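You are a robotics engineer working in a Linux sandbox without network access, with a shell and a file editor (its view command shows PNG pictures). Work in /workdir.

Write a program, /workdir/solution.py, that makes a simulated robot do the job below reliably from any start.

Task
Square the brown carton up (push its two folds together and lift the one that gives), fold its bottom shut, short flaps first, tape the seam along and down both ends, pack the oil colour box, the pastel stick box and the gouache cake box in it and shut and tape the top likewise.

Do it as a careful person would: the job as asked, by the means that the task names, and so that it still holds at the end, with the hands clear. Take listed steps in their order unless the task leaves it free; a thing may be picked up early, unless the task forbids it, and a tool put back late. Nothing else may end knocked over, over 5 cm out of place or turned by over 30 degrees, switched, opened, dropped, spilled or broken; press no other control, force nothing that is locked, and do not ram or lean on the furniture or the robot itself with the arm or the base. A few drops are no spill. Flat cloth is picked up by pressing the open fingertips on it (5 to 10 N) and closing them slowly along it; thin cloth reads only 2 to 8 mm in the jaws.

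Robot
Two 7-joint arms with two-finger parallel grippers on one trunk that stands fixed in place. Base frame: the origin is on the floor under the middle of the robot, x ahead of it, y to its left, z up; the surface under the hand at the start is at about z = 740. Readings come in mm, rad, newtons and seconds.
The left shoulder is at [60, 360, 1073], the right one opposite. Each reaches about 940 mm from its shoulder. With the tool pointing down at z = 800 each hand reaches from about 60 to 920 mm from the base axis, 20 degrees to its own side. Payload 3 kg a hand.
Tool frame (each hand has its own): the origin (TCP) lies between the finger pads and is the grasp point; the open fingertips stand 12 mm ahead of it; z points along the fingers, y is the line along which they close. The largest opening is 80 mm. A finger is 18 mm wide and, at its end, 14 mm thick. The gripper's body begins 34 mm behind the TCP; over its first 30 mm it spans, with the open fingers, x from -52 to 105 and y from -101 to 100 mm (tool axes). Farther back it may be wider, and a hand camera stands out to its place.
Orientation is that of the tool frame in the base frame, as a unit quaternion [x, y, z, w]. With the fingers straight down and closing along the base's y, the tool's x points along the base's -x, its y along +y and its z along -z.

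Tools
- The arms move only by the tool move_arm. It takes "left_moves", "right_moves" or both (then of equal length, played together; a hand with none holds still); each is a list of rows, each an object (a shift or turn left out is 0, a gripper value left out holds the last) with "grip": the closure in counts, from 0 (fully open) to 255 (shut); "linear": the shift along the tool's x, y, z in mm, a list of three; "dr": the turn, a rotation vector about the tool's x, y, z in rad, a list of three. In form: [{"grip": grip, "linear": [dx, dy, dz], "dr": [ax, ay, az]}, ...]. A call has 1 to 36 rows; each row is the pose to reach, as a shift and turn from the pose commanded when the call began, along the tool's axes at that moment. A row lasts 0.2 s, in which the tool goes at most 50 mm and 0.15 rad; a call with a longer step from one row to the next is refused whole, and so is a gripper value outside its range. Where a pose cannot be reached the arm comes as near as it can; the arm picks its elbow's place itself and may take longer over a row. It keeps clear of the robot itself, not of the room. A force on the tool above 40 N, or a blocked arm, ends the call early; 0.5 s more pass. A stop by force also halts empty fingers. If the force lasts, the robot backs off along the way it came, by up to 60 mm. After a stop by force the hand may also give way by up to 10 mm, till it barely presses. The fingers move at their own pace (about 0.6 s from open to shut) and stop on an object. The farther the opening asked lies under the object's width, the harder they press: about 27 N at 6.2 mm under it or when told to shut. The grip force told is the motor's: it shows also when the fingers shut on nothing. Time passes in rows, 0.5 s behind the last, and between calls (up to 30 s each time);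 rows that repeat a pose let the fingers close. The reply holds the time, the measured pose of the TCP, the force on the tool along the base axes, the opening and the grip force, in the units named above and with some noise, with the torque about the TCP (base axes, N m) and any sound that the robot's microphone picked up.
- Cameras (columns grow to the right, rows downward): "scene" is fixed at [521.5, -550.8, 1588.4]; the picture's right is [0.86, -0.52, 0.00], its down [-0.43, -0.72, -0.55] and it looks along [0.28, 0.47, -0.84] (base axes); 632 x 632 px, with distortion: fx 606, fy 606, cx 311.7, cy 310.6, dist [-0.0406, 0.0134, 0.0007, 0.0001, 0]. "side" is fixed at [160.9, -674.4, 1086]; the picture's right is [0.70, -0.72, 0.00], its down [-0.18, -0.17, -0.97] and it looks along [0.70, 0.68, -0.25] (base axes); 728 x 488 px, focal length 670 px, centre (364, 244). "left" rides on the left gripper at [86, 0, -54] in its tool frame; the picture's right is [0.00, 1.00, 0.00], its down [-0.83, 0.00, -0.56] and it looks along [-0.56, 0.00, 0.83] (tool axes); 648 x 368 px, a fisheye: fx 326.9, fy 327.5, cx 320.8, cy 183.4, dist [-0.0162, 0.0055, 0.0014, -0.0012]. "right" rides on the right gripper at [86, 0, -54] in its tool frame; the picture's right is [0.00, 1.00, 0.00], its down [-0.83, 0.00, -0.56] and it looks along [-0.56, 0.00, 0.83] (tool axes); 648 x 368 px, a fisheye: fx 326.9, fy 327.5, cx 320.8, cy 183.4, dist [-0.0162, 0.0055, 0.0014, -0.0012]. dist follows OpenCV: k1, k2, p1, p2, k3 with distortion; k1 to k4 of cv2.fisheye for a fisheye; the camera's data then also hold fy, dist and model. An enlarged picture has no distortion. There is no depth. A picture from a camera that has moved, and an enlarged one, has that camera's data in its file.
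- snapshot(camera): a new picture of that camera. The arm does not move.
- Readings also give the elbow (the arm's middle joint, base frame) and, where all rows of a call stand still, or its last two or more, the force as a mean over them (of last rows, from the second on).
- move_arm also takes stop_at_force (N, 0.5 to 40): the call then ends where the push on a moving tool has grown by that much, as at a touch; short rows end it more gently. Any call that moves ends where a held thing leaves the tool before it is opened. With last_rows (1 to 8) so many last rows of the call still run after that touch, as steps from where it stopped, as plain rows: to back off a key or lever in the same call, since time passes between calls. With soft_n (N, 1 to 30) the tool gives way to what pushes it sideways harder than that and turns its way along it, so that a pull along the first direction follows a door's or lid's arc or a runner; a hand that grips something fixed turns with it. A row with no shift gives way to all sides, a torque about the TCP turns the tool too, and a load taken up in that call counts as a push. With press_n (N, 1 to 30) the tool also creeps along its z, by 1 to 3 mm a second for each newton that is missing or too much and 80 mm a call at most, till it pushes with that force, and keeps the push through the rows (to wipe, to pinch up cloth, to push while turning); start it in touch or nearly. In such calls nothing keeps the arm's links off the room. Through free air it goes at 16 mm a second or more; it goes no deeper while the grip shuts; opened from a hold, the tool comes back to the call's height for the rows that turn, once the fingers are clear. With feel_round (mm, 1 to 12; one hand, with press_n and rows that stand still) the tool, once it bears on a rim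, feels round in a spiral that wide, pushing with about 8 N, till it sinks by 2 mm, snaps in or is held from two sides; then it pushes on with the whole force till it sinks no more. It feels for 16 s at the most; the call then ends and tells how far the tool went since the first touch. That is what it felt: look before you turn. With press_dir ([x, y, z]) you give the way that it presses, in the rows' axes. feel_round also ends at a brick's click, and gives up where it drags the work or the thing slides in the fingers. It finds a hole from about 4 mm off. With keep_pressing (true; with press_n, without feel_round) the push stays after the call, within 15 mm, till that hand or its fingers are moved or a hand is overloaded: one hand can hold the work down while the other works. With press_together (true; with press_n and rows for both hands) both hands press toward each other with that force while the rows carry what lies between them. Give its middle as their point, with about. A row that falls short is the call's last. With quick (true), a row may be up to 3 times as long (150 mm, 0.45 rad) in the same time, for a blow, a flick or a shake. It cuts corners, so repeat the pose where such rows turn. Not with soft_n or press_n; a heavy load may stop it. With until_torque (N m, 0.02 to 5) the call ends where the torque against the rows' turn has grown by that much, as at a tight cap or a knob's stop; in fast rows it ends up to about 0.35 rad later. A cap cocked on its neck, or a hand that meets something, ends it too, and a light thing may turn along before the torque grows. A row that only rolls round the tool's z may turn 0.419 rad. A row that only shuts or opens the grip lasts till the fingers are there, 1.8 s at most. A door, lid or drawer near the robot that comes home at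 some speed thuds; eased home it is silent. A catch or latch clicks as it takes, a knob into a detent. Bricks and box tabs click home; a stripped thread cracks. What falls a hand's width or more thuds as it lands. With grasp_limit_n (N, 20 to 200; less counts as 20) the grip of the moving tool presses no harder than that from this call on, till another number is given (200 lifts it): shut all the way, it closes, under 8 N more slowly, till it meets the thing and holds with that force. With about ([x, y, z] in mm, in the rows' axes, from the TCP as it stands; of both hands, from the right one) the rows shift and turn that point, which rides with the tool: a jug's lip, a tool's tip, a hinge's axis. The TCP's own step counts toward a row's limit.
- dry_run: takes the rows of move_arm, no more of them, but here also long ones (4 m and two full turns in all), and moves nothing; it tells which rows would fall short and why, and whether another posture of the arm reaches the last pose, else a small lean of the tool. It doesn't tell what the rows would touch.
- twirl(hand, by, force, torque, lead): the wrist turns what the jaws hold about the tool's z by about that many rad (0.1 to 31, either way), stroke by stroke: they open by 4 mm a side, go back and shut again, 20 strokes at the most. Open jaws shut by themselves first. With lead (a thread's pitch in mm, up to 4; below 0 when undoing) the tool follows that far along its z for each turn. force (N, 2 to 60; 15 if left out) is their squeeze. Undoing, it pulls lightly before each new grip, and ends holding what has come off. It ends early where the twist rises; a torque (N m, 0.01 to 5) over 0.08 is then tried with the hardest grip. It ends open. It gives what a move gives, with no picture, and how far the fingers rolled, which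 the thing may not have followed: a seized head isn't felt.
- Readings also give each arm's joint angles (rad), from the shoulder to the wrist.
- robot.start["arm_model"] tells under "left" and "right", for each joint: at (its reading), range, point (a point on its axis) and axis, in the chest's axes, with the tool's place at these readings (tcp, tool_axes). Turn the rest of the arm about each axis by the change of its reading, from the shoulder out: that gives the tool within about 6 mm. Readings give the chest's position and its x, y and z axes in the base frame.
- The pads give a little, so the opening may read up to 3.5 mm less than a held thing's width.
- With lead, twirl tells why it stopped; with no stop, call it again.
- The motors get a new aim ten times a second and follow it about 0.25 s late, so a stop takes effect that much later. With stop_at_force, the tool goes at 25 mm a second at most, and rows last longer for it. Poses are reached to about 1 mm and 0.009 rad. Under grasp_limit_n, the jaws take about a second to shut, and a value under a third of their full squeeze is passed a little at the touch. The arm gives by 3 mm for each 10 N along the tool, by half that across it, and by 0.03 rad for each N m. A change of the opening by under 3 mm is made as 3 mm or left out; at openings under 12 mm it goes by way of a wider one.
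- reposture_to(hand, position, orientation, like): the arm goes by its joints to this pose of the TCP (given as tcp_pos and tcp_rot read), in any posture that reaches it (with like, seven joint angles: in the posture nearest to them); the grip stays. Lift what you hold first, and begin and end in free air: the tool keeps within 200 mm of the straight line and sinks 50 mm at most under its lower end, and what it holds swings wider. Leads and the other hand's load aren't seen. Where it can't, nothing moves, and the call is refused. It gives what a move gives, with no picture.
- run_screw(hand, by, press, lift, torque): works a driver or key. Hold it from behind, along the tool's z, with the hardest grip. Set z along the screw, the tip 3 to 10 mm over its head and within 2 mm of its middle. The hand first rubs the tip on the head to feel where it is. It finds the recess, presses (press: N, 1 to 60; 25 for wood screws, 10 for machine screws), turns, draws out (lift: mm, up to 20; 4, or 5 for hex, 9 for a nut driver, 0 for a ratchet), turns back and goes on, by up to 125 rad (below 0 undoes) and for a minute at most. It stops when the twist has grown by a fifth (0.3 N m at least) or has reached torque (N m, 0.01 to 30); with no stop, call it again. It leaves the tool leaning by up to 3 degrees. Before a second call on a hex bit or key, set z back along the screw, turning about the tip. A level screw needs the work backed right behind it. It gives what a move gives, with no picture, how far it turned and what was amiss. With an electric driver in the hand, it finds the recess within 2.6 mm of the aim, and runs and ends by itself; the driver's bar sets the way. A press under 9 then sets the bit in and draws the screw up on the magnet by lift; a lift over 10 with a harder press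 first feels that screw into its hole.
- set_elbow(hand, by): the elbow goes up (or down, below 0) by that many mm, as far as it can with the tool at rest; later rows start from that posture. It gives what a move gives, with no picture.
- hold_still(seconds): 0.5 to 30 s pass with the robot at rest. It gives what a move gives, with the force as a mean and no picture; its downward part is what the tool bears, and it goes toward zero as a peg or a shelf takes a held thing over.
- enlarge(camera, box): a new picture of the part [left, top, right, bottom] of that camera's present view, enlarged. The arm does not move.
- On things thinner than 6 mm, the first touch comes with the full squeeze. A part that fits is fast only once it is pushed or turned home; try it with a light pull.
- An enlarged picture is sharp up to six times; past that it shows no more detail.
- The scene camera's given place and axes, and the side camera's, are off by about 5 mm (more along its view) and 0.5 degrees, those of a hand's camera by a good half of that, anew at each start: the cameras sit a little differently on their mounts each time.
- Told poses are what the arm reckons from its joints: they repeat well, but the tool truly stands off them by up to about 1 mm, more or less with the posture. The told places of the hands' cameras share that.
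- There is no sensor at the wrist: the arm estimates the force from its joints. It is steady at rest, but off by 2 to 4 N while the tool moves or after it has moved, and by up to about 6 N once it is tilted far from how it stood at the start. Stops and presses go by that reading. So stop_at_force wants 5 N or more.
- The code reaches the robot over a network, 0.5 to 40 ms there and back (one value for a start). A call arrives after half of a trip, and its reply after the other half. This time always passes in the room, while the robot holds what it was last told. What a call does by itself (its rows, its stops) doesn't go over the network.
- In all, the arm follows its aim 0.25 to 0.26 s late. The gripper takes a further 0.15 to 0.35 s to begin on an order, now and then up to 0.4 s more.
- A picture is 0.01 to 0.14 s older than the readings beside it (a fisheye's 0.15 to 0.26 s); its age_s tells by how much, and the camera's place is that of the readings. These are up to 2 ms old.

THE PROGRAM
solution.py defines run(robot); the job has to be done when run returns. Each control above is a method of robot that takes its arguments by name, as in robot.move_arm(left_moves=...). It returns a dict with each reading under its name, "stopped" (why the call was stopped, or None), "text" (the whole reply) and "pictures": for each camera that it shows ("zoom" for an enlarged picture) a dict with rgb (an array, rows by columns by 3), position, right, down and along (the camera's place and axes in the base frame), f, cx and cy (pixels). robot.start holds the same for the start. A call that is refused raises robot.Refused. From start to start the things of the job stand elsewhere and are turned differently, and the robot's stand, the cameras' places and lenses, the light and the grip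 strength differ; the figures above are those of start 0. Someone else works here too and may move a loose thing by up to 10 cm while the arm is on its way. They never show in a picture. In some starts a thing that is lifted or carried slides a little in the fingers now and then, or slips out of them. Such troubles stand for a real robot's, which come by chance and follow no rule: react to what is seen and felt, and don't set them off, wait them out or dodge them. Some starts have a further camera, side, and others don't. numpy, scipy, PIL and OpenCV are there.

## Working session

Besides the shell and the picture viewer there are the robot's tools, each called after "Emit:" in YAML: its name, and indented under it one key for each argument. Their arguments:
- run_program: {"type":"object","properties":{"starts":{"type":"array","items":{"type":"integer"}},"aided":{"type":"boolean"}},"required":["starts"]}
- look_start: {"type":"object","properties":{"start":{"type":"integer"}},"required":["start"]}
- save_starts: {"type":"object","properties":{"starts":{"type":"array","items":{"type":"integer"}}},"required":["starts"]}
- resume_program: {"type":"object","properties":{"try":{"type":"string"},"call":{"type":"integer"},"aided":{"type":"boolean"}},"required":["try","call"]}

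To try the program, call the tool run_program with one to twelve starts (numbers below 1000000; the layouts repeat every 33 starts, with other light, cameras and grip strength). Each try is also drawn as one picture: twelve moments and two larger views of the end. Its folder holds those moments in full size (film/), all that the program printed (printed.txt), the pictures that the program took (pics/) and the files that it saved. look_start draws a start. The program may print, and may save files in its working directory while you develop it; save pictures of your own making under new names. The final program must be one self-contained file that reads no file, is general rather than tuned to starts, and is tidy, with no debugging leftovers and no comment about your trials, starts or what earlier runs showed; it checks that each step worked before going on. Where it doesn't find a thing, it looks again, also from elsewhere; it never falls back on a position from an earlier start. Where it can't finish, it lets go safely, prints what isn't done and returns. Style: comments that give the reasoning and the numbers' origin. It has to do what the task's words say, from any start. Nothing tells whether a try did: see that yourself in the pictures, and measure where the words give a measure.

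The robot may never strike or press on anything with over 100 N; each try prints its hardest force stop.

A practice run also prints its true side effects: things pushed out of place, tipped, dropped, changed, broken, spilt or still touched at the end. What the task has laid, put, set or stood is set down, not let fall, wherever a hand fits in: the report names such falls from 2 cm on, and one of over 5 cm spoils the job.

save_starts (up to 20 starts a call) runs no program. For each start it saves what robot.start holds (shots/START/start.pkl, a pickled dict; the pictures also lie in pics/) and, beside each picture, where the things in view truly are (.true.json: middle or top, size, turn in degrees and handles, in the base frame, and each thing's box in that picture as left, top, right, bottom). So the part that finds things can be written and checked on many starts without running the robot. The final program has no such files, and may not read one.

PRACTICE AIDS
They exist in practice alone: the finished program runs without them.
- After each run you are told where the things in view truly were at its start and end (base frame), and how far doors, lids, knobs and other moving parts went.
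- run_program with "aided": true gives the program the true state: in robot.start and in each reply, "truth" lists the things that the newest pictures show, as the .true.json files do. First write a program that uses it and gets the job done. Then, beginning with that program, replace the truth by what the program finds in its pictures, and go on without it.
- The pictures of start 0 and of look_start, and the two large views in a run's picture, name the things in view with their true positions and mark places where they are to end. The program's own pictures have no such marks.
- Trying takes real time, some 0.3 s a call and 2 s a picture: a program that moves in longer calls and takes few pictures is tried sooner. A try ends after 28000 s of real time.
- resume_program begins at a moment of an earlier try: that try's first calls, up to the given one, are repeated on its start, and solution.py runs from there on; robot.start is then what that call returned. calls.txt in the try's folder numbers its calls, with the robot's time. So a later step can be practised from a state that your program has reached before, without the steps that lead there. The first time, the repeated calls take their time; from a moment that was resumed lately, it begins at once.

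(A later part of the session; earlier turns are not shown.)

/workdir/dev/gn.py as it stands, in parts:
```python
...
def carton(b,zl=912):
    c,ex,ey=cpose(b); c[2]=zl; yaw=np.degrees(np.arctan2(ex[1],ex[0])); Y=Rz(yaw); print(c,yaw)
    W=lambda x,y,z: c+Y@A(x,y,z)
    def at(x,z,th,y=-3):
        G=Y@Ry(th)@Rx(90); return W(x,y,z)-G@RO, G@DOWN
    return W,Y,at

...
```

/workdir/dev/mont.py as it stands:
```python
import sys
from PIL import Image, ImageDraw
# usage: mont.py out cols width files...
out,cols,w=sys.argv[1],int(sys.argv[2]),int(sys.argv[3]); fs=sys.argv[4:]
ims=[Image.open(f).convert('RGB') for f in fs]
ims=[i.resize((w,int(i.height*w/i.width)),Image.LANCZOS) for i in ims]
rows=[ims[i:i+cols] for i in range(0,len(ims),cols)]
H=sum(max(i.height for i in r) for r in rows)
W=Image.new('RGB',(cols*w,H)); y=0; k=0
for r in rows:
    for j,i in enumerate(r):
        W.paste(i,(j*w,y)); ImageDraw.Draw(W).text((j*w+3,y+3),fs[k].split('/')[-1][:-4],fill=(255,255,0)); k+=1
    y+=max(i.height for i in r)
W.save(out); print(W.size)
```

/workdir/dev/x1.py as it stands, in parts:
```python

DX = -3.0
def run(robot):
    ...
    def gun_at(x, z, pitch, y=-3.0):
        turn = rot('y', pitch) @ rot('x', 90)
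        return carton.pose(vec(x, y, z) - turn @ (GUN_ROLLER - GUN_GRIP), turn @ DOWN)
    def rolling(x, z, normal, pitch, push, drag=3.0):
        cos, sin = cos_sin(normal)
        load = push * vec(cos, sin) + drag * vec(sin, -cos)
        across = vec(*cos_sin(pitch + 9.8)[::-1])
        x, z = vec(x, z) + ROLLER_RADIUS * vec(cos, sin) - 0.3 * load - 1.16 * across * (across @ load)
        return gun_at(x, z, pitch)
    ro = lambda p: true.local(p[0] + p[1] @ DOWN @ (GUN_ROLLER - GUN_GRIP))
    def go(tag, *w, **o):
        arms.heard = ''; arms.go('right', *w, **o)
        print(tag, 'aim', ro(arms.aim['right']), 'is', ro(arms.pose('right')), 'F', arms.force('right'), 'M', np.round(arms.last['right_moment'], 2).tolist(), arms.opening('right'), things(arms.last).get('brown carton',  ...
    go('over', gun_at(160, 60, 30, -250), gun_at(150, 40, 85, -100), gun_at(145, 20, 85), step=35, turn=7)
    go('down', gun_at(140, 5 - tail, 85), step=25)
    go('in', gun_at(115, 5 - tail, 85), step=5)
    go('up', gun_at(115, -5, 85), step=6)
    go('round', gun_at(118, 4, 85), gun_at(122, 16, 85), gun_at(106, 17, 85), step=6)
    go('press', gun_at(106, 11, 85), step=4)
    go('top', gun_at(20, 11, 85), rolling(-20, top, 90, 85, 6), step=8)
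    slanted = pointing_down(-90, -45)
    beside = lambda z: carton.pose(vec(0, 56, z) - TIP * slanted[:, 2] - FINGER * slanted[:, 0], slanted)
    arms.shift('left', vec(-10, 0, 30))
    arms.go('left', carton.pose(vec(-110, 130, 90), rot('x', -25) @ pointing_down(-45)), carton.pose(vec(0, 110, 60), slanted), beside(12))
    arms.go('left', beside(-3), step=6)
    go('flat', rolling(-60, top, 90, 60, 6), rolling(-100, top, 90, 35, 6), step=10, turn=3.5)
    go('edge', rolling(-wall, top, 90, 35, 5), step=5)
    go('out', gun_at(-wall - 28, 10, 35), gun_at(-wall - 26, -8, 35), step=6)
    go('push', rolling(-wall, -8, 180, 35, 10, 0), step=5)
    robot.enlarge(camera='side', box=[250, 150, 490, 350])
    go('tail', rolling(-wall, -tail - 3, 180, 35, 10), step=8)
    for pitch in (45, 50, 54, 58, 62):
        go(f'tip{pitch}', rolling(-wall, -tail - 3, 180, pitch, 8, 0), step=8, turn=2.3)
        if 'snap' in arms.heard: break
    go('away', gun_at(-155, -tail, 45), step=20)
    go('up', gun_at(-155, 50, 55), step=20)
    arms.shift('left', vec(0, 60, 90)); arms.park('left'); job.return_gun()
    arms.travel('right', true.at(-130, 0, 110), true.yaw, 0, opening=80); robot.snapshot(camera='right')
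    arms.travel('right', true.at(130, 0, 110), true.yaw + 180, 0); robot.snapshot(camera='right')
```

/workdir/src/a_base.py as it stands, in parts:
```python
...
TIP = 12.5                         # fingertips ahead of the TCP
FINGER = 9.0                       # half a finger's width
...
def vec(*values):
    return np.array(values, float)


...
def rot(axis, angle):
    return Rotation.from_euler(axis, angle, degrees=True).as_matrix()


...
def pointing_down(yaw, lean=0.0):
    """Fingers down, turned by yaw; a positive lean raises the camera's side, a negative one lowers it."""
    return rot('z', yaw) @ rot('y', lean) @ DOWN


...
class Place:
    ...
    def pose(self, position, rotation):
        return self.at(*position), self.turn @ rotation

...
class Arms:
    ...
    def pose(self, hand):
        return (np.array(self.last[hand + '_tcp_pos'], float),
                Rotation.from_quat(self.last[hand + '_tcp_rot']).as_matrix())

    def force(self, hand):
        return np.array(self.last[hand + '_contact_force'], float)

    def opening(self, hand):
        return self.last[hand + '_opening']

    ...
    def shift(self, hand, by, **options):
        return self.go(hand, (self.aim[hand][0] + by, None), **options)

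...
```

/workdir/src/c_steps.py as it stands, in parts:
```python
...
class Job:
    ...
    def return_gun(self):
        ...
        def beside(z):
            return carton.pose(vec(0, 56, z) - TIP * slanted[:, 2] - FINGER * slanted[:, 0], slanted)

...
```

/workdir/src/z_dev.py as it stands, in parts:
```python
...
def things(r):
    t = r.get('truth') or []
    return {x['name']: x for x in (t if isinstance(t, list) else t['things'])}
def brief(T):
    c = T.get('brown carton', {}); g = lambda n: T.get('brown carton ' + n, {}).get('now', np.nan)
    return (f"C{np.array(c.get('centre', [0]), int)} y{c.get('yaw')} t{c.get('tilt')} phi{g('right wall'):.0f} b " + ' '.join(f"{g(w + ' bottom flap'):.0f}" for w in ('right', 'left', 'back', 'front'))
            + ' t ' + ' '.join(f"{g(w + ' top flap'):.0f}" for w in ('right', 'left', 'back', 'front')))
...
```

Emit:
resume_program:
  try: "052_start23"
  call: 180
  aided: true

```text
start 23: the program crashed; ended at 338 s after 25 calls; force stops 0; side effects: none; picture: runs/058_start23/film.png
truly, at the start (base frame, mm): brown carton middle [675.0, -85.0, 742.0], turned -90.0 degrees; oil colour box middle [626.0, 223.0, 755.0], turned 42.0 degrees; brown carton inside top [633.0, -85.0, 818.0], turned -90.0 degrees; pastel stick box middle [867.0, 157.0, 753.0], turned 64.0 degrees; gouache cake box middle [730.0, 188.0, 751.0], turned -84.0 degrees; brown carton back bottom flap middle [589.0, -235.0, 751.0], turned to 0.0 degrees (shut 90.0, open 0.0); brown carton front bottom flap middle [589.0, -85.0, 742.0], turned to 0.0 degrees (shut 90.0, open 0.0); brown carton back wall middle [675.0, -235.0, 751.0], turned to 178.0 degrees (shut 90.0, open 0.0); brown carton right bottom flap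 middle [593.0, -270.0, 744.0], turned to -0.0 degrees (shut 90.0, open 0.0); brown carton left bottom flap middle [593.0, -50.0, 748.0], turned to 0.0 degrees (shut 90.0, open 0.0); brown carton right wall middle [675.0, -270.0, 744.0], turned to 2.0 degrees (shut 90.0, open 0.0); brown carton left wall middle [675.0, -50.0, 748.0], turned to 2.0 degrees (shut 90.0, open 0.0); brown carton back top flap middle [761.0, -235.0, 751.0], turned to 0.0 degrees (shut 90.0, open 0.0); brown carton front top flap middle [761.0, -85.0, 742.0], turned to 0.0 degrees (shut 90.0, open 0.0); brown carton right top flap middle [757.0, -270.0, 744.0], turned to -0.0 degrees (shut 90.0, open 0.0); brown carton left top flap middle [757.0, -50.0, 748.0], turned to 0.0 degrees (shut 90.0, open 0.0)
truly, at the end (base frame, mm): brown carton middle [637.0, 3.0, 864.0], turned -180.0 degrees; oil colour box middle [584.0, 254.0, 755.0], turned 0.0 degrees; brown carton inside top [638.0, -73.0, 906.0], turned -180.0 degrees; pastel stick box middle [582.0, 359.0, 753.0], turned 0.0 degrees; gouache cake box middle [726.0, 255.0, 751.0], turned 0.0 degrees; red tape gun middle [717.0, -519.0, 769.0], turned 24.0 degrees; brown carton back top flap middle [632.0, -149.0, 778.0], turned to 1.3 degrees (shut 90.0, open 0.0); brown carton back wall middle [632.0, -150.0, 864.0], turned to 92.6 degrees (shut 90.0, open 0.0); brown carton back bottom flap middle [631.0, -112.0, 912.0], turned to 90.3 degrees (shut 90.0, open 0.0); brown carton left top flap middle [746.0, -73.0, 782.0], turned to 0.1 degrees (shut 90.0, open 0.0); brown carton left wall middle [746.0, -73.0, 864.0], turned to 87.4 degrees (shut 90.0, open 0.0); brown carton right top flap middle [523.0, -74.0, 782.0], turned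 to -0.1 degrees (shut 90.0, open 0.0); brown carton left bottom flap middle [708.0, -71.0, 908.0], turned to 90.0 degrees (shut 90.0, open 0.0); brown carton right bottom flap middle [561.0, -75.0, 908.0], turned to 90.0 degrees (shut 90.0, open 0.0); brown carton right wall middle [523.0, -74.0, 864.0], turned to 87.4 degrees (shut 90.0, open 0.0)
truly, parts that move: brown carton back bottom flap turns from 90 (shut) to 0 (open) degrees: 0 at the start, 0 to 90.3 on the way, 90.3 at the end; brown carton front bottom flap turns from 90 (shut) to 0 (open) degrees: 0 at the start, 0 to 90.3 on the way, 90.3 at the end; brown carton back wall turns from 90 (shut) to 0 (open) degrees: 178 at the start, 92.6 to 178 on the way, 92.6 at the end; brown carton right bottom flap turns from 90 (shut) to 0 (open) degrees: -0 at the start, -0 to 90 on the way, 90 at the end; brown carton left bottom flap turns from 90 (shut) to 0 (open) degrees: 0 at the start, 0 to 90 on the way, 90 at the end; brown carton right wall turns from 90 (shut) to 0 (open) degrees: 2 at the start, 2 to 87.4 on the way, 87.4 at the end; brown carton left wall turns from 90 (shut) to 0 (open) degrees: 2 at the start, 2 to 87.4 on the way, 87.4 at the end; brown carton back top flap turns from 90 (shut) to 0 (open) degrees: 0 at the start, 0 to 4.3 on the way, 1.3 at the end
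s [111.   -2.9  13.5] F [ 1.3 -1.6  8.3] M [-0.14, 0.3, 0.68] 22.0 [635.0, 0.0, 864.0] heard: rip
top aim [-20.8  -3.   12.2] is [-17.4  -2.2  13.7] F [3.4 0.2 7.1] M [-0.36, 0.24, 0.74] 22.0 [635.0, 0.0, 864.0] heard: rip, rip, rip
flat aim [-103.1   -3.     6.8] is [-97.2  -2.4  11.6] F [3.  0.  8.8] M [-0.53, -0.61, 0.78] 22.0 [636.0, 1.0, 864.0] heard: rip, rip
edge aim [-115.9   -3.     7.6] is [-110.7   -2.6   11.6] F [2.3 0.  6.5] M [-0.32, -0.67, 0.72] 22.0 [636.0, 1.0, 864.0] 
out aim [-136.4   -3.    -8. ] is [-134.1   -2.8   -9.3] F [ 1.3  0.8 -0.1] M [-0.28, 0.41, 0.59] 22.0 [636.0, 1.0, 864.0] 
push aim [-113.6   -3.    -2.2] is [-118.    -1.7   -7.7] F [-7.9  1.7  0.3] M [-0.31, 1.37, 0.42] 22.0 [638.0, 2.0, 864.0] heard: rip
tail aim [-115.4   -3.   -59.9] is [-117.8   -1.3  -63.4] F [-4.5  1.3  0.8] M [-0.31, 0.88, 0.5] 22.0 [638.0, 2.0, 864.0] heard: rip
tip45 aim [-113.8   -3.   -58.6] is [-117.1   -1.9  -62.4] F [-4.7 -1.3 -1.6] M [-0.04, 1.06, 0.43] 22.0 [638.0, 2.0, 864.0] 
tip50 aim [-113.1   -3.   -59. ] is [-115.2   -1.2  -60.2] F [-7.9 -0.3  2.6] M [-0.22, 0.78, 0.36] 22.0 [640.0, 3.0, 864.0] heard: snap
away aim [-152.   -3.  -60.] is [-151.    -2.1  -61.4] F [1.9 0.8 0.8] M [-0.24, 0.38, 0.66] 22.0 [638.0, 3.0, 864.0] 
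up aim [-152.   -3.   50.] is [-148.2   -1.8   50.9] F [ 0.4 -0.5 -0.5] M [-0.28, 0.28, 0.48] 22.0 [638.0, 3.0, 864.0] 
Traceback (most recent call last):
  File "solution.py", line 1060, in run
    arms.shift('left', vec(0, 60, 90)); arms.park('left'); job.return_gun()
                                                           ~~~~~~~~~~~~~~^^
  File "solution.py", line 803, in return_gun
    arms.go('right', (vec(520, -330, 1040), rot('x', 45) @ DOWN), (grasp + 130 * UP, pointing_down(self.gun.yaw)),
    ~~~~~~~^^^^^^^^^^^^^^^^^^^^^^^^^^^^^^^^^^^^^^^^^^^^^^^^^^^^^^^^^^^^^^^^^^^^^^^^^^^^^^^^^^^^^^^^^^^^^^^^^^^^^^^
  File "solution.py", line 208, in go
    return self.move({hand: way}, **options)
           ~~~~~~~~~^^^^^^^^^^^^^^^^^^^^^^^^
  File "solution.py", line 195, in move
    raise Slipped(stopped)
<run_path>.Slipped: stopped in row 18 (right hand): the held thing left the tool; the commanded pose is now the measured one
```

```bash
cd /workdir; head -8 runs/058*/printed.txt | sed 's/  */ /g'; python3 dev/mont.py tmp/a.png 3 500 $(ls runs/058*/pics/*.png | tail -3)
```

```text
restored gun mismatch 0.3
over aim [148. -3. 20.] is [149.7 -1.5 18.2] F [ 1.3 0.8 -0.5] M [-0.33, 0.11, 0.63] 22.0 [636.0, 0.0, 864.0] 
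down aim [143. -3. -55.] is [143.4 -3. -56.2] F [ 1.5 -0.5 1.4] M [-0.46, 0.12, 0.62] 22.0 [636.0, 0.0, 864.0] 
in aim [118. -3. -55.] is [124.9 -4.2 -56.4] F [ 6.8 -0.7 0.3] M [-0.3, -0.45, 0.63] 22.0 [635.0, 0.0, 864.0] 
up aim [118. -3. -5.] is [124.1 -4.9 -7.1] F [ 4.8 -0.9 -2.5] M [-0.27, -0.39, 0.6] 22.0 [635.0, 0.0, 864.0] 
round aim [109. -3. 17.] is [110.3 -3. 15.3] F [ 1.3 -1.3 -1.8] M [-0.09, 0.2, 0.65] 22.0 [635.0, 0.0, 864.0] 
press aim [109. -3. 11.] is [111. -2.9 13.5] F [ 1.3 -1.6 8.3] M [-0.14, 0.3, 0.68] 22.0 [635.0, 0.0, 864.0] heard: rip
top aim [-20.8 -3. 12.2] is [-17.4 -2.2 13.7] F [3.4 0.2 7.1] M [-0.36, 0.24, 0.74] 22.0 [635.0, 0.0, 864.0] heard: rip, rip, rip
(1500, 335)
```

View /workdir/tmp/a.png

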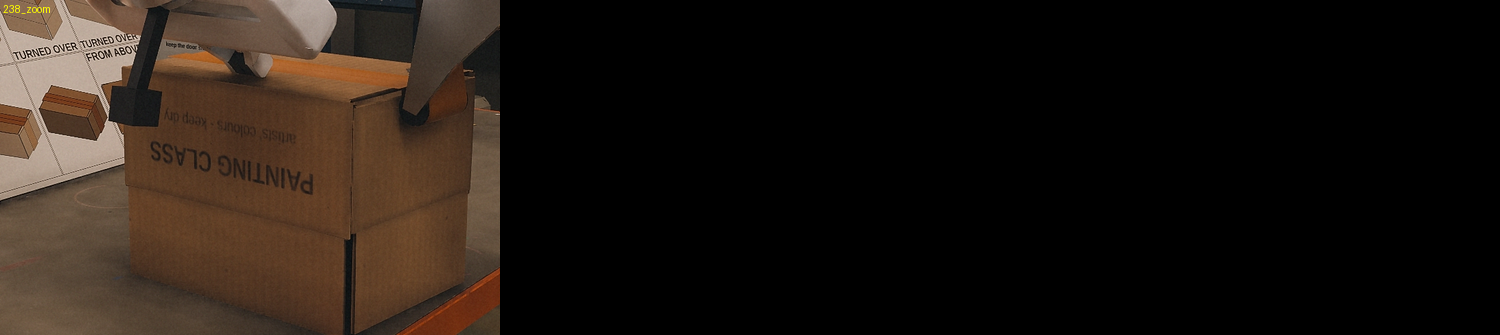

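```bash
cd /workdir; python3 - <<'E'
s=open('dev/x1.py').read()
s=s.replace("DX = -3.0","DX = 3.0").replace("pointing_down(-90, -45)","pointing_down(-90, -14)").replace("vec(0, 56, z)","vec(0, 58, z)")
s=s.replace("carton.pose(vec(-110, 130, 90), rot('x', -25) @ pointing_down(-45)), carton.pose(vec(0, 110, 60), slanted), beside(12))","carton.pose(vec(-110, 130, 70), rot('x', -15) @ pointing_down(-45)), carton.pose(vec(0, 110, 50), slanted), beside(12), opening=80)")
s=s.replace("180, 35, 10","180, 35, 12").replace("pitch, 8, 0","pitch, 10, 0").replace("    robot.enlarge(camera='side', box=[250, 150, 490, 350])\n","")
s=s.replace("gun_at(115,","gun_at(114,")
s=s.replace("job.return_gun()\n","\n    with suppress(Slipped): job.return_gun()\n    arms.holding['right'] = False\n")
s=s.replace("print(tag, 'aim', ro(arms.aim['right']), 'is', ro(arms.pose('right')), 'F', arms.force('right'), 'M', np.round(arms.last['right_moment'], 2).tolist(), arms.opening('right'), things(arms.last).get('brown carton', {}).get('centre'), arms.heard)",
"print(tag, ro(arms.aim['right'])[::2], ro(arms.pose('right'))[::2], 'F', arms.force('right'), arms.force('left'), arms.opening('right'), brief(things(arms.last))[:22], arms.heard)")
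open('dev/x1.py','w').write(s)
E
dev/m "" dev/x1.py
```

```text
(no output)
```

Emit:
resume_program:
  try: "052_start23"
  call: 180
  aided: true

```text
start 23: the program ran to its end; ended at 351 s after 33 calls; force stops 0; side effects: none; picture: runs/059_start23/film.png
truly, at the start (base frame, mm): brown carton middle [675.0, -85.0, 742.0], turned -90.0 degrees; oil colour box middle [626.0, 223.0, 755.0], turned 42.0 degrees; brown carton inside top [633.0, -85.0, 818.0], turned -90.0 degrees; pastel stick box middle [867.0, 157.0, 753.0], turned 64.0 degrees; gouache cake box middle [730.0, 188.0, 751.0], turned -84.0 degrees; brown carton back bottom flap middle [589.0, -235.0, 751.0], turned to 0.0 degrees (shut 90.0, open 0.0); brown carton front bottom flap middle [589.0, -85.0, 742.0], turned to 0.0 degrees (shut 90.0, open 0.0); brown carton back wall middle [675.0, -235.0, 751.0], turned to 178.0 degrees (shut 90.0, open 0.0); brown carton right bottom flap middle [593.0, -270.0, 744.0], turned to -0.0 degrees (shut 90.0, open 0.0); brown carton left bottom flap middle [593.0, -50.0, 748.0], turned to 0.0 degrees (shut 90.0, open 0.0); brown carton right wall middle [675.0, -270.0, 744.0], turned to 2.0 degrees (shut 90.0, open 0.0); brown carton left wall middle [675.0, -50.0, 748.0], turned to 2.0 degrees (shut 90.0, open 0.0); brown carton back top flap middle [761.0, -235.0, 751.0], turned to 0.0 degrees (shut 90.0, open 0.0); brown carton front top flap middle [761.0, -85.0, 742.0], turned to 0.0 degrees (shut 90.0, open 0.0); brown carton right top flap middle [757.0, -270.0, 744.0], turned to -0.0 degrees (shut 90.0, open 0.0); brown carton left top flap middle [757.0, -50.0, 748.0], turned to 0.0 degrees (shut 90.0, open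 0.0)
truly, at the end (base frame, mm): brown carton middle [638.0, 20.0, 864.0], turned -170.0 degrees; oil colour box middle [584.0, 254.0, 755.0], turned 0.0 degrees; brown carton inside top [651.0, -55.0, 906.0], turned -170.0 degrees; pastel stick box middle [582.0, 359.0, 753.0], turned 0.0 degrees; gouache cake box middle [726.0, 255.0, 751.0], turned 0.0 degrees; brown carton left bottom flap middle [720.0, -41.0, 908.0], turned to 90.0 degrees (shut 90.0, open 0.0); brown carton back bottom flap middle [652.0, -94.0, 912.0], turned to 90.3 degrees (shut 90.0, open 0.0); brown carton left wall middle [758.0, -36.0, 864.0], turned to 87.4 degrees (shut 90.0, open 0.0); brown carton front bottom flap middle [644.0, -17.0, 912.0], turned to 90.3 degrees (shut 90.0, open 0.0); brown carton back wall middle [659.0, -132.0, 864.0], turned to 92.6 degrees (shut 90.0, open 0.0); brown carton right bottom flap middle [576.0, -71.0, 908.0], turned to 90.0 degrees (shut 90.0, open 0.0); brown carton left top flap middle [758.0, -36.0, 782.0], turned to 0.1 degrees (shut 90.0, open 0.0); brown carton back top flap middle [659.0, -131.0, 778.0], turned to 0.8 degrees (shut 90.0, open 0.0); brown carton right wall middle [538.0, -76.0, 864.0], turned to 87.4 degrees (shut 90.0, open 0.0); brown carton front top flap middle [637.0, 21.0, 778.0], turned to -1.4 degrees (shut 90.0, open 0.0); brown carton right top flap middle [538.0, -76.0, 782.0], turned to -0.1 degrees (shut 90.0, open 0.0)
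truly, parts that move: brown carton back bottom flap turns from 90 (shut) to 0 (open) degrees: 0 at the start, 0 to 90.3 on the way, 90.3 at the end; brown carton front bottom flap turns from 90 (shut) to 0 (open) degrees: 0 at the start, 0 to 90.3 on the way, 90.3 at the end; brown carton back wall turns from 90 (shut) to 0 (open) degrees: 178 at the start, 92.6 to 178 on the way, 92.6 at the end; brown carton right bottom flap turns from 90 (shut) to 0 (open) degrees: -0 at the start, -0 to 90 on the way, 90 at the end; brown carton left bottom flap turns from 90 (shut) to 0 (open) degrees: 0 at the start, 0 to 90 on the way, 90 at the end; brown carton right wall turns from 90 (shut) to 0 (open) degrees: 2 at the start, 2 to 87.4 on the way, 87.4 at the end; brown carton left wall turns from 90 (shut) to 0 (open) degrees: 2 at the start, 2 to 87.4 on the way, 87.4 at the end; brown carton back top flap turns from 90 (shut) to 0 (open) degrees: 0 at the start, 0 to 4.3 on the way, 0.8 at the end
restored gun mismatch 0.3
over [142.  20.] [145.3  17.6] F [ 1.3 -0.4 -0.7] [ 1.3  0.1 11. ] 22.0 C[636   0 864] y174.0  
down [137. -55.] [138.1 -56.4] F [ 0.8 -0.6  1.2] [ 0.8  1.5 11.1] 22.0 C[636   0 864] y174.0  
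in [111. -55.] [122. -57.] F [ 8.9 -0.6 -0.5] [-2.5  2.4 11.7] 22.0 C[634   0 864] y174.0  
up [111.  -5.] [121.2  -6.9] F [ 6.7 -1.1 -1.6] [-2.4  2.2 11.3] 22.0 C[634   0 864] y174.0  heard: rip, rip
round [103.  17.] [105.1  15.2] F [ 1.5 -1.2 -1.9] [-1.7  1.8 11.4] 22.0 C[634   0 864] y174.0  
press [103.  11.] [105.   14.1] F [ 2.1 -2.1  8.2] [-1.4  1.3 11.2] 22.0 C[634   0 864] y174.0  heard: rip
top [-26.8  12.2] [-23.7  14.1] F [ 3.1 -0.5  8.2] [-1.1  1.5 10.8] 22.0 C[634   0 864] y174.0  heard: rip, rip, rip
flat [-109.1    6.8] [-103.1   12. ] F [4.1 0.  7.3] [1.2 1.6 8.3] 22.0 C[634   1 864] y174.0  
edge [-121.9    7.6] [-116.5   11.6] F [ 1.9 -1.   8.1] [1.6 1.6 8.1] 22.0 C[634   1 864] y174.0  
out [-142.4   -8. ] [-141.1   -9.1] F [ 2.5 -0.1  1.1] [0.9 2.  8.4] 22.0 C[634   1 864] y174.0  heard: snap
push [-117.9   -1. ] [-121.8   -6.1] F [-5.9  2.1  0.1] [5.2 1.  7.5] 22.0 C[635   3 864] y177.0  
tail [-119.6  -58.7] [-121.   -61.1] F [-2.2  0.2  0.6] [3.7 1.2 8.5] 22.0 C[635   3 864] y177.0  
tip45 [-117.7  -57.5] [-120.9  -61.6] F [-3.   1.3 -0.4] [4.1 1.2 7.7] 22.0 C[635   3 864] y177.0  
tip50 [-116.7  -58. ] [-119.   -59.6] F [-6.8 -0.6  3. ] [5.3 1.5 7.3] 22.0 C[636   7 864] y-179.0 
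tip54 [-116.1  -58.4] [-119.3  -59.5] F [-9.6 -0.9  4.3] [5.8 1.6 6.9] 22.0 C[637  10 864] y-177.0 
tip58 [-115.5  -58.9] [-117.9  -59.2] F [-6.5 -0.1  4.1] [4.6 2.5 7.5] 22.0 C[638  15 864] y-173.0 
tip62 [-114.9  -59.6] [-117.2  -59.4] F [-7.7 -0.3  3.3] [5.7 3.1 6.9] 22.0 C[640  19 864] y-170.0 
away [-158.  -60.] [-156.7  -61.2] F [ 3.1 -1.6 -0.5] [3.1 3.2 7.5] 22.0 C[639  19 864] y-170.0 
up [-158.   50.] [-154.9   49.8] F [-0.2 -0.3 -0.3] [2.7 3.6 7.8] 22.0 C[639  19 864] y-170.0
```

```bash
cd /workdir; python3 dev/mont.py tmp/a.png 2 648 $(ls runs/059*/pics/*.png | tail -2)
```

```text
(1296, 368)
```

View /workdir/tmp/a.png

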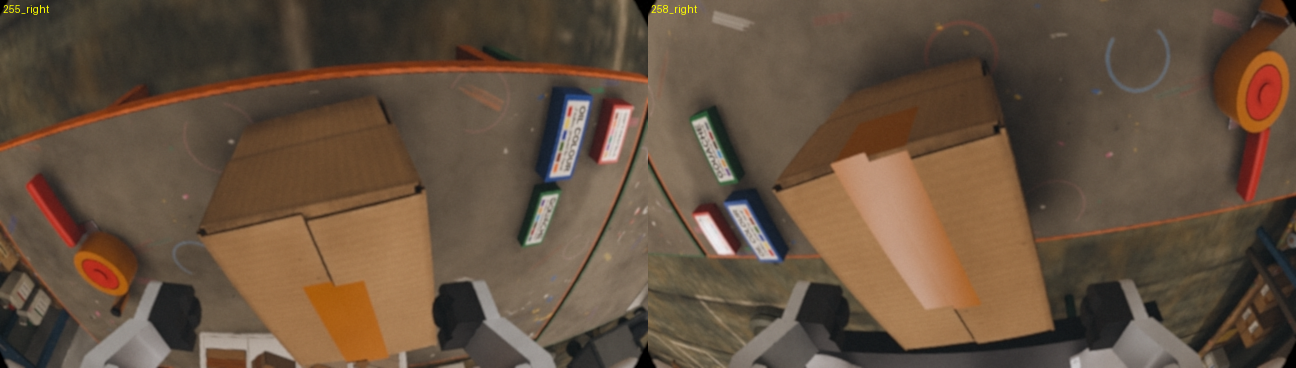

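```bash
cd /workdir; python3 - <<'E'
s=open('dev/x1.py').read()
s=s.replace("DX = 3.0","DX = 0.0")
a=s.index("    go('in'"); b=s.index("    arms.shift('left', vec(0, 60, 90))")
s=s[:a]+"""    go('in', gun_at(121, 5 - tail, 85), step=5)
    for z, x in ((-45, 120), (-35, 118.5), (-25, 117), (-15, 115), (-5, 113)): go('up', gun_at(x, z, 85), step=6)
    go('round', gun_at(118, 4, 85), gun_at(122, 18, 85), gun_at(106, 20, 72), gun_at(106, 18, 60), step=6)
    R = lambda x, n: rolling(x, top, 90, 60, n)
    go('press', R(106, 9), step=4)
    for x in (95, 85, 75, 65): go('top', R(x, 9), step=6)
    go('gap15', gun_at(65, 17, 60), gun_at(50, 17, 60), R(50, 9), step=6)
    for x in (40, 30): go('top', R(x, 9), step=6)
    go('gap30', gun_at(30, 17, 60), gun_at(0, 17, 60), R(0, 9), step=6)
    for x in (-10, -20): go('top', R(x, 9), step=6)
    robot.enlarge(camera='side', box=[250, 150, 490, 350])
    slanted = pointing_down(-90, -14)
    beside = lambda z: carton.pose(vec(0, 66, z) - TIP * slanted[:, 2] - FINGER * slanted[:, 0], slanted)
    arms.shift('left', vec(-10, 0, 30))
    arms.go('left', carton.pose(vec(-110, 130, 70), rot('x', -15) @ pointing_down(-45)), carton.pose(vec(0, 110, 50), slanted), beside(12), opening=80)
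    arms.go('left', beside(-5), step=6)
    for x, n in ((-30, 9), (-40, 8), (-50, 7), (-60, 6), (-70, 5), (-80, 4), (-90, 3), (-100, 2)): go('ramp', R(x, n), step=6)
    go('up', gun_at(-100, 40, 60), step=20)
    go('up', gun_at(-100, 70, 60), step=20)
    go('up', gun_at(-100, 100, 60), step=20)
"""+s[b:]
s=s.replace("arms.force('right'), arms.force('left'), arms.opening('right'), brief(things(arms.last))[:22], arms.heard","arms.force('right')[::2], brief(things(arms.last))[1:8], arms.heard")
open('dev/x1.py','w').write(s)
E
dev/m "" dev/x1.py
```

```text
(no output)
```

Emit:
resume_program:
  try: "052_start23"
  call: 180
  aided: true

```text
start 23: the program crashed; ended at 313 s after 18 calls; force stops 0; side effects: cp carton back bottom is still touched; cp carton front bottom is still touched; cp gun is still touched; picture: runs/060_start23/film.png
truly, at the start (base frame, mm): brown carton middle [675.0, -85.0, 742.0], turned -90.0 degrees; oil colour box middle [626.0, 223.0, 755.0], turned 42.0 degrees; brown carton inside top [633.0, -85.0, 818.0], turned -90.0 degrees; pastel stick box middle [867.0, 157.0, 753.0], turned 64.0 degrees; gouache cake box middle [730.0, 188.0, 751.0], turned -84.0 degrees; brown carton back bottom flap middle [589.0, -235.0, 751.0], turned to 0.0 degrees (shut 90.0, open 0.0); brown carton front bottom flap middle [589.0, -85.0, 742.0], turned to 0.0 degrees (shut 90.0, open 0.0); brown carton back wall middle [675.0, -235.0, 751.0], turned to 178.0 degrees (shut 90.0, open 0.0); brown carton right bottom flap middle [593.0, -270.0, 744.0], turned to -0.0 degrees (shut 90.0, open 0.0); brown carton left bottom flap middle [593.0, -50.0, 748.0], turned to 0.0 degrees (shut 90.0, open 0.0); brown carton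 right wall middle [675.0, -270.0, 744.0], turned to 2.0 degrees (shut 90.0, open 0.0); brown carton left wall middle [675.0, -50.0, 748.0], turned to 2.0 degrees (shut 90.0, open 0.0); brown carton back top flap middle [761.0, -235.0, 751.0], turned to 0.0 degrees (shut 90.0, open 0.0); brown carton front top flap middle [761.0, -85.0, 742.0], turned to 0.0 degrees (shut 90.0, open 0.0); brown carton right top flap middle [757.0, -270.0, 744.0], turned to -0.0 degrees (shut 90.0, open 0.0); brown carton left top flap middle [757.0, -50.0, 748.0], turned to 0.0 degrees (shut 90.0, open 0.0)
truly, at the end (base frame, mm): brown carton middle [636.0, 0.0, 864.0], turned 174.0 degrees; oil colour box middle [584.0, 254.0, 755.0], turned 0.0 degrees; brown carton inside top [628.0, -77.0, 906.0], turned 174.0 degrees; pastel stick box middle [582.0, 359.0, 753.0], turned 0.0 degrees; gouache cake box middle [726.0, 255.0, 751.0], turned 0.0 degrees; brown carton right bottom flap middle [551.0, -70.0, 908.0], turned to 90.0 degrees (shut 90.0, open 0.0); brown carton right wall middle [513.0, -65.0, 864.0], turned to 87.4 degrees (shut 90.0, open 0.0); red tape gun middle [602.0, -76.0, 1075.0], turned -6.0 degrees; brown carton back bottom flap middle [617.0, -115.0, 912.0], turned to 90.3 degrees (shut 90.0, open 0.0); brown carton front bottom flap middle [632.0, -38.0, 912.0], turned to 90.3 degrees (shut 90.0, open 0.0); brown carton back wall middle [613.0, -152.0, 864.0], turned to 92.6 degrees (shut 90.0, open 0.0); brown carton right top flap middle [513.0, -65.0, 781.0], turned to -0.1 degrees (shut 90.0, open 0.0); brown carton left bottom flap middle [698.0, -83.0, 908.0], turned to 90.0 degrees (shut 90.0, open 0.0); brown carton back top flap middle [614.0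, -150.0, 778.0], turned to 4.2 degrees (shut 90.0, open 0.0); brown carton front top flap middle [636.0, 0.0, 778.0], turned to -0.7 degrees (shut 90.0, open 0.0); brown carton left wall middle [736.0, -88.0, 864.0], turned to 87.4 degrees (shut 90.0, open 0.0)
truly, parts that move: brown carton back bottom flap turns from 90 (shut) to 0 (open) degrees: 0 at the start, 0 to 90.3 on the way, 90.3 at the end; brown carton front bottom flap turns from 90 (shut) to 0 (open) degrees: 0 at the start, 0 to 90.3 on the way, 90.3 at the end; brown carton back wall turns from 90 (shut) to 0 (open) degrees: 178 at the start, 92.6 to 178 on the way, 92.6 at the end; brown carton right bottom flap turns from 90 (shut) to 0 (open) degrees: -0 at the start, -0 to 90 on the way, 90 at the end; brown carton left bottom flap turns from 90 (shut) to 0 (open) degrees: 0 at the start, 0 to 90 on the way, 90 at the end; brown carton right wall turns from 90 (shut) to 0 (open) degrees: 2 at the start, 2 to 87.4 on the way, 87.4 at the end; brown carton left wall turns from 90 (shut) to 0 (open) degrees: 2 at the start, 2 to 87.4 on the way, 87.4 at the end; brown carton back top flap turns from 90 (shut) to 0 (open) degrees: 0 at the start, 0 to 4.4 on the way, 4.2 at the end
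restored gun mismatch 0.3
over [145.  20.] [147.4  17.6] F [ 1.5 -0.8] [636    
down [140. -55.] [141.2 -56.9] F [1.1 1.2] [636    
in [121. -55.] [125.4 -56.8] F [5.1 1.9] [636    
up [120. -45.] [124.7 -46.7] F [ 3.8 -0.9] [635    
up [118.5 -35. ] [125. -37.] F [ 5.5 -1.7] [636    
up [117. -25.] [124.9 -27.4] F [ 5.4 -2.2] [635    
up [115. -15.] [124.7 -17. ] F [ 6.  -2.6] [635    heard: rip
up [113.  -5.] [123.4  -7.4] F [ 6.5 -2.6] [635    
round [106.  18.] [107.4  16.3] F [ 2.3 -0.4] [636  - 
press [98.7  8.7] [106.1  13. ] F [1.6 9.9] [636    heard: rip
top [87.7  8.7] [95.8 12.9] F [2.4 7.8] [636    
top [77.7  8.7] [86.3 13.1] F [2.4 8.1] [636    heard: rip
top [67.7  8.7] [76.  12.9] F [2.6 8.6] [636    
top [57.7  8.7] [65.4 13.1] F [3.  8.3] [636    heard: rip
gap15 [42.7  8.7] [50.2 13.4] F [2.  9.5] [636    heard: rip
top [32.7  8.7] [40.2 13.1] F [2.8 6.9] [636    
top [22.7  8.7] [30.2 13.1] F [2.8 6. ] [636    heard: rip
Traceback (most recent call last):
  File "solution.py", line 1047, in run
    go('gap30', gun_at(30, 17, 60), gun_at(0, 17, 60), R(0, 9), step=6)
    ~~^^^^^^^^^^^^^^^^^^^^^^^^^^^^^^^^^^^^^^^^^^^^^^^^^^^^^^^^^^^^^^^^^
  File "solution.py", line 1035, in go
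    arms.heard = ''; arms.go('right', *w, **o)
                     ~~~~~~~^^^^^^^^^^^^^^^^^^
  File "solution.py", line 208, in go
    return self.move({hand: way}, **options)
           ~~~~~~~~~^^^^^^^^^^^^^^^^^^^^^^^^
  File "solution.py", line 204, in move
    raise Trouble(stopped) if stopped else OutOfReach('a pose was out of reach')
<run_path>.OutOfReach: a pose was out of reach
```

```bash
cd /workdir; python3 dev/mont.py tmp/a.png 3 520 $(ls runs/060*/pics/*.png | tail -3)
```

```text
ls: cannot access 'runs/060*/pics/*.png': No such file or directory
Traceback (most recent call last):
AttributeError: '_idat' object has no attribute 'fileno'

During handling of the above exception, another exception occurred:

Traceback (most recent call last):
  File "/workdir/dev/mont.py", line 14, in <module>
    W.save(out); print(W.size)
    ~~~~~~^^^^^
ValueError: cannot write empty image
```

View /workdir/tmp/a.png

```bash
cd /workdir; tail -1 runs/060*/log.txt | cut -c100-400; python3 - <<'E'
s=open('dev/x1.py').read()
a=s.index("    slanted = pointing_down(-90, -14)"); b=s.index("    for x, n in")
blk=s[a:b]; s=s[:a]+s[b:]
s=s.replace("    go('gap15'",blk+"    go('gap15'")
s=s.replace("for z, x in ((-45, 120), (-35, 118.5), (-25, 117), (-15, 115), (-5, 113)): go('up', gun_at(x, z, 85), step=6)","for z, x in ((-45, 120), (-35, 118.5), (-25, 117), (-15, 115), (-5, 113)): go('up', gun_at(x, z, 85), step=6)")
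s=s.replace("    for x in (95, 85, 75, 65): go('top', R(x, 9), step=6)\n","    go('top', R(65, 9), step=6)\n")
open('dev/x1.py','w').write(s)
E
dev/m "" dev/x1.py
```

```text
t90 phi87 b 90 90 90 90 t -0 nan 4 -1 right hand out of reach, approached as far as the arm can: row 9 (row 9: the arm would meet the other arm; short by 6.0 mm and 0.0 rad)
```

Emit:
resume_program:
  try: "052_start23"
  call: 180
  aided: true

```text
start 23: the program ran to its end; ended at 351 s after 43 calls; force stops 0; side effects: none; picture: runs/061_start23/film.png
truly, at the start (base frame, mm): brown carton middle [675.0, -85.0, 742.0], turned -90.0 degrees; oil colour box middle [626.0, 223.0, 755.0], turned 42.0 degrees; brown carton inside top [633.0, -85.0, 818.0], turned -90.0 degrees; pastel stick box middle [867.0, 157.0, 753.0], turned 64.0 degrees; gouache cake box middle [730.0, 188.0, 751.0], turned -84.0 degrees; brown carton back bottom flap middle [589.0, -235.0, 751.0], turned to 0.0 degrees (shut 90.0, open 0.0); brown carton front bottom flap middle [589.0, -85.0, 742.0], turned to 0.0 degrees (shut 90.0, open 0.0); brown carton back wall middle [675.0, -235.0, 751.0], turned to 178.0 degrees (shut 90.0, open 0.0); brown carton right bottom flap middle [593.0, -270.0, 744.0], turned to -0.0 degrees (shut 90.0, open 0.0); brown carton left bottom flap middle [593.0, -50.0, 748.0], turned to 0.0 degrees (shut 90.0, open 0.0); brown carton right wall middle [675.0, -270.0, 744.0], turned to 2.0 degrees (shut 90.0, open 0.0); brown carton left wall middle [675.0, -50.0, 748.0], turned to 2.0 degrees (shut 90.0, open 0.0); brown carton back top flap middle [761.0, -235.0, 751.0], turned to 0.0 degrees (shut 90.0, open 0.0); brown carton front top flap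 middle [761.0, -85.0, 742.0], turned to 0.0 degrees (shut 90.0, open 0.0); brown carton right top flap middle [757.0, -270.0, 744.0], turned to -0.0 degrees (shut 90.0, open 0.0); brown carton left top flap middle [757.0, -50.0, 748.0], turned to 0.0 degrees (shut 90.0, open 0.0)
truly, at the end (base frame, mm): brown carton middle [636.0, 2.0, 864.0], turned 174.0 degrees; oil colour box middle [584.0, 254.0, 755.0], turned 0.0 degrees; brown carton inside top [628.0, -74.0, 906.0], turned 174.0 degrees; pastel stick box middle [582.0, 359.0, 753.0], turned 0.0 degrees; gouache cake box middle [726.0, 255.0, 751.0], turned 0.0 degrees; brown carton left bottom flap middle [698.0, -80.0, 908.0], turned to 90.0 degrees (shut 90.0, open 0.0); brown carton left wall middle [736.0, -85.0, 864.0], turned to 87.4 degrees (shut 90.0, open 0.0); brown carton front bottom flap middle [632.0, -36.0, 912.0], turned to 90.3 degrees (shut 90.0, open 0.0); brown carton back bottom flap middle [618.0, -112.0, 912.0], turned to 90.3 degrees (shut 90.0, open 0.0); brown carton back wall middle [614.0, -150.0, 864.0], turned to 92.6 degrees (shut 90.0, open 0.0); brown carton right bottom flap middle [551.0, -68.0, 908.0], turned to 90.0 degrees (shut 90.0, open 0.0); brown carton left top flap middle [736.0, -85.0, 782.0], turned to 0.1 degrees (shut 90.0, open 0.0); brown carton front top flap middle [636.0, 2.0, 778.0], turned to 0.2 degrees (shut 90.0, open 0.0); brown carton back top flap middle [614.0, -149.0, 778.0], turned to 1.2 degrees (shut 90.0, open 0.0); brown carton right wall middle [513.0, -63.0, 864.0], turned to 87.4 degrees (shut 90.0, open 0.0); brown carton right top flap middle [513.0, -63.0, 782.0], turned to -0.1 degrees (shut 90.0, open 0.0)
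truly, parts that move: brown carton back bottom flap turns from 90 (shut) to 0 (open) degrees: 0 at the start, 0 to 90.3 on the way, 90.3 at the end; brown carton front bottom flap turns from 90 (shut) to 0 (open) degrees: 0 at the start, 0 to 90.3 on the way, 90.3 at the end; brown carton back wall turns from 90 (shut) to 0 (open) degrees: 178 at the start, 92.6 to 178 on the way, 92.6 at the end; brown carton right bottom flap turns from 90 (shut) to 0 (open) degrees: -0 at the start, -0 to 90 on the way, 90 at the end; brown carton left bottom flap turns from 90 (shut) to 0 (open) degrees: 0 at the start, 0 to 90 on the way, 90 at the end; brown carton right wall turns from 90 (shut) to 0 (open) degrees: 2 at the start, 2 to 87.4 on the way, 87.4 at the end; brown carton left wall turns from 90 (shut) to 0 (open) degrees: 2 at the start, 2 to 87.4 on the way, 87.4 at the end; brown carton back top flap turns from 90 (shut) to 0 (open) degrees: 0 at the start, 0 to 4.3 on the way, 1.2 at the end
restored gun mismatch 0.3
over [145.  20.] [147.4  17.6] F [ 1.5 -0.8] [636    
down [140. -55.] [141.2 -56.9] F [1.1 1.2] [636    
in [121. -55.] [125.3 -56.2] F [5.2 1.8] [636    
up [120. -45.] [124.7 -47.5] F [ 3.7 -0.7] [635    
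up [118.5 -35. ] [124.8 -37. ] F [ 5.8 -1.1] [635    
up [117. -25.] [124.2 -26.9] F [ 5.9 -2.3] [635    heard: rip
up [115. -15.] [124.5 -17.4] F [ 5.7 -3. ] [635    
up [113.  -5.] [123.1  -7.4] F [ 6.8 -3.4] [635    heard: rip
round [106.  18.] [106.8  16. ] F [ 2.4 -0.3] [636    
press [98.7  8.7] [105.9  13. ] F [2.1 9.8] [636    heard: rip
top [57.7  8.7] [66.  13.2] F [3.5 8. ] [636    heard: rip
gap15 [42.7  8.7] [52.5 13.4] F [5.4 8.2] [636    heard: rip
top [32.7  8.7] [42.3 13. ] F [4.9 6.7] [636    
top [22.7  8.7] [31.5 12.7] F [3.5 9.1] [636    heard: rip
gap30 [-7.3  8.7] [ 0.3 13.6] F [ 4.9 10. ] [636    heard: rip
top [-17.3   8.7] [-8.6 13.4] F [4.6 9.1] [636    
top [-27.3   8.7] [-19.7  13.2] F [2.3 7.8] [636    heard: rip
ramp [-37.3   8.7] [-29.3  13.2] F [1.3 6.3] [636    
ramp [-47.    9.2] [-39.3  13.3] F [1.5 6.8] [636    heard: rip
ramp [-56.6   9.6] [-49.7  13.1] F [0.9 6.3] [636    
ramp [-66.2  10. ] [-59.9  13.4] F [1.5 6.4] [636    heard: rip
ramp [-75.8  10.5] [-69.4  13.2] F [2.5 6. ] [636    
ramp [-85.5  10.9] [-79.3  13.5] F [1.8 6.4] [636    heard: rip
ramp [-95.1  11.4] [-89.2  13.4] F [2.5 6.7] [636    
ramp [-104.7   11.8] [-99.1  13.5] F [2.4 6. ] [636    heard: rip
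up [-100.   40.] [-98.5  39.3] F [ 0.5 -1.3] [636    
up [-100.   70.] [-97.4  69.9] F [ 0.2 -0.4] [636    
up [-100.  100.] [-97.   99.2] F [ 1.  -0.7] [636
```

```bash
cd /workdir; grep -E "return_gun|park" runs/061*/log.txt | grep -o "heard.*"; python3 dev/mont.py tmp/a.png 3 520 $(ls runs/061*/pics/*.png | tail -3)
```

```text
heard: snap
(1560, 348)
```

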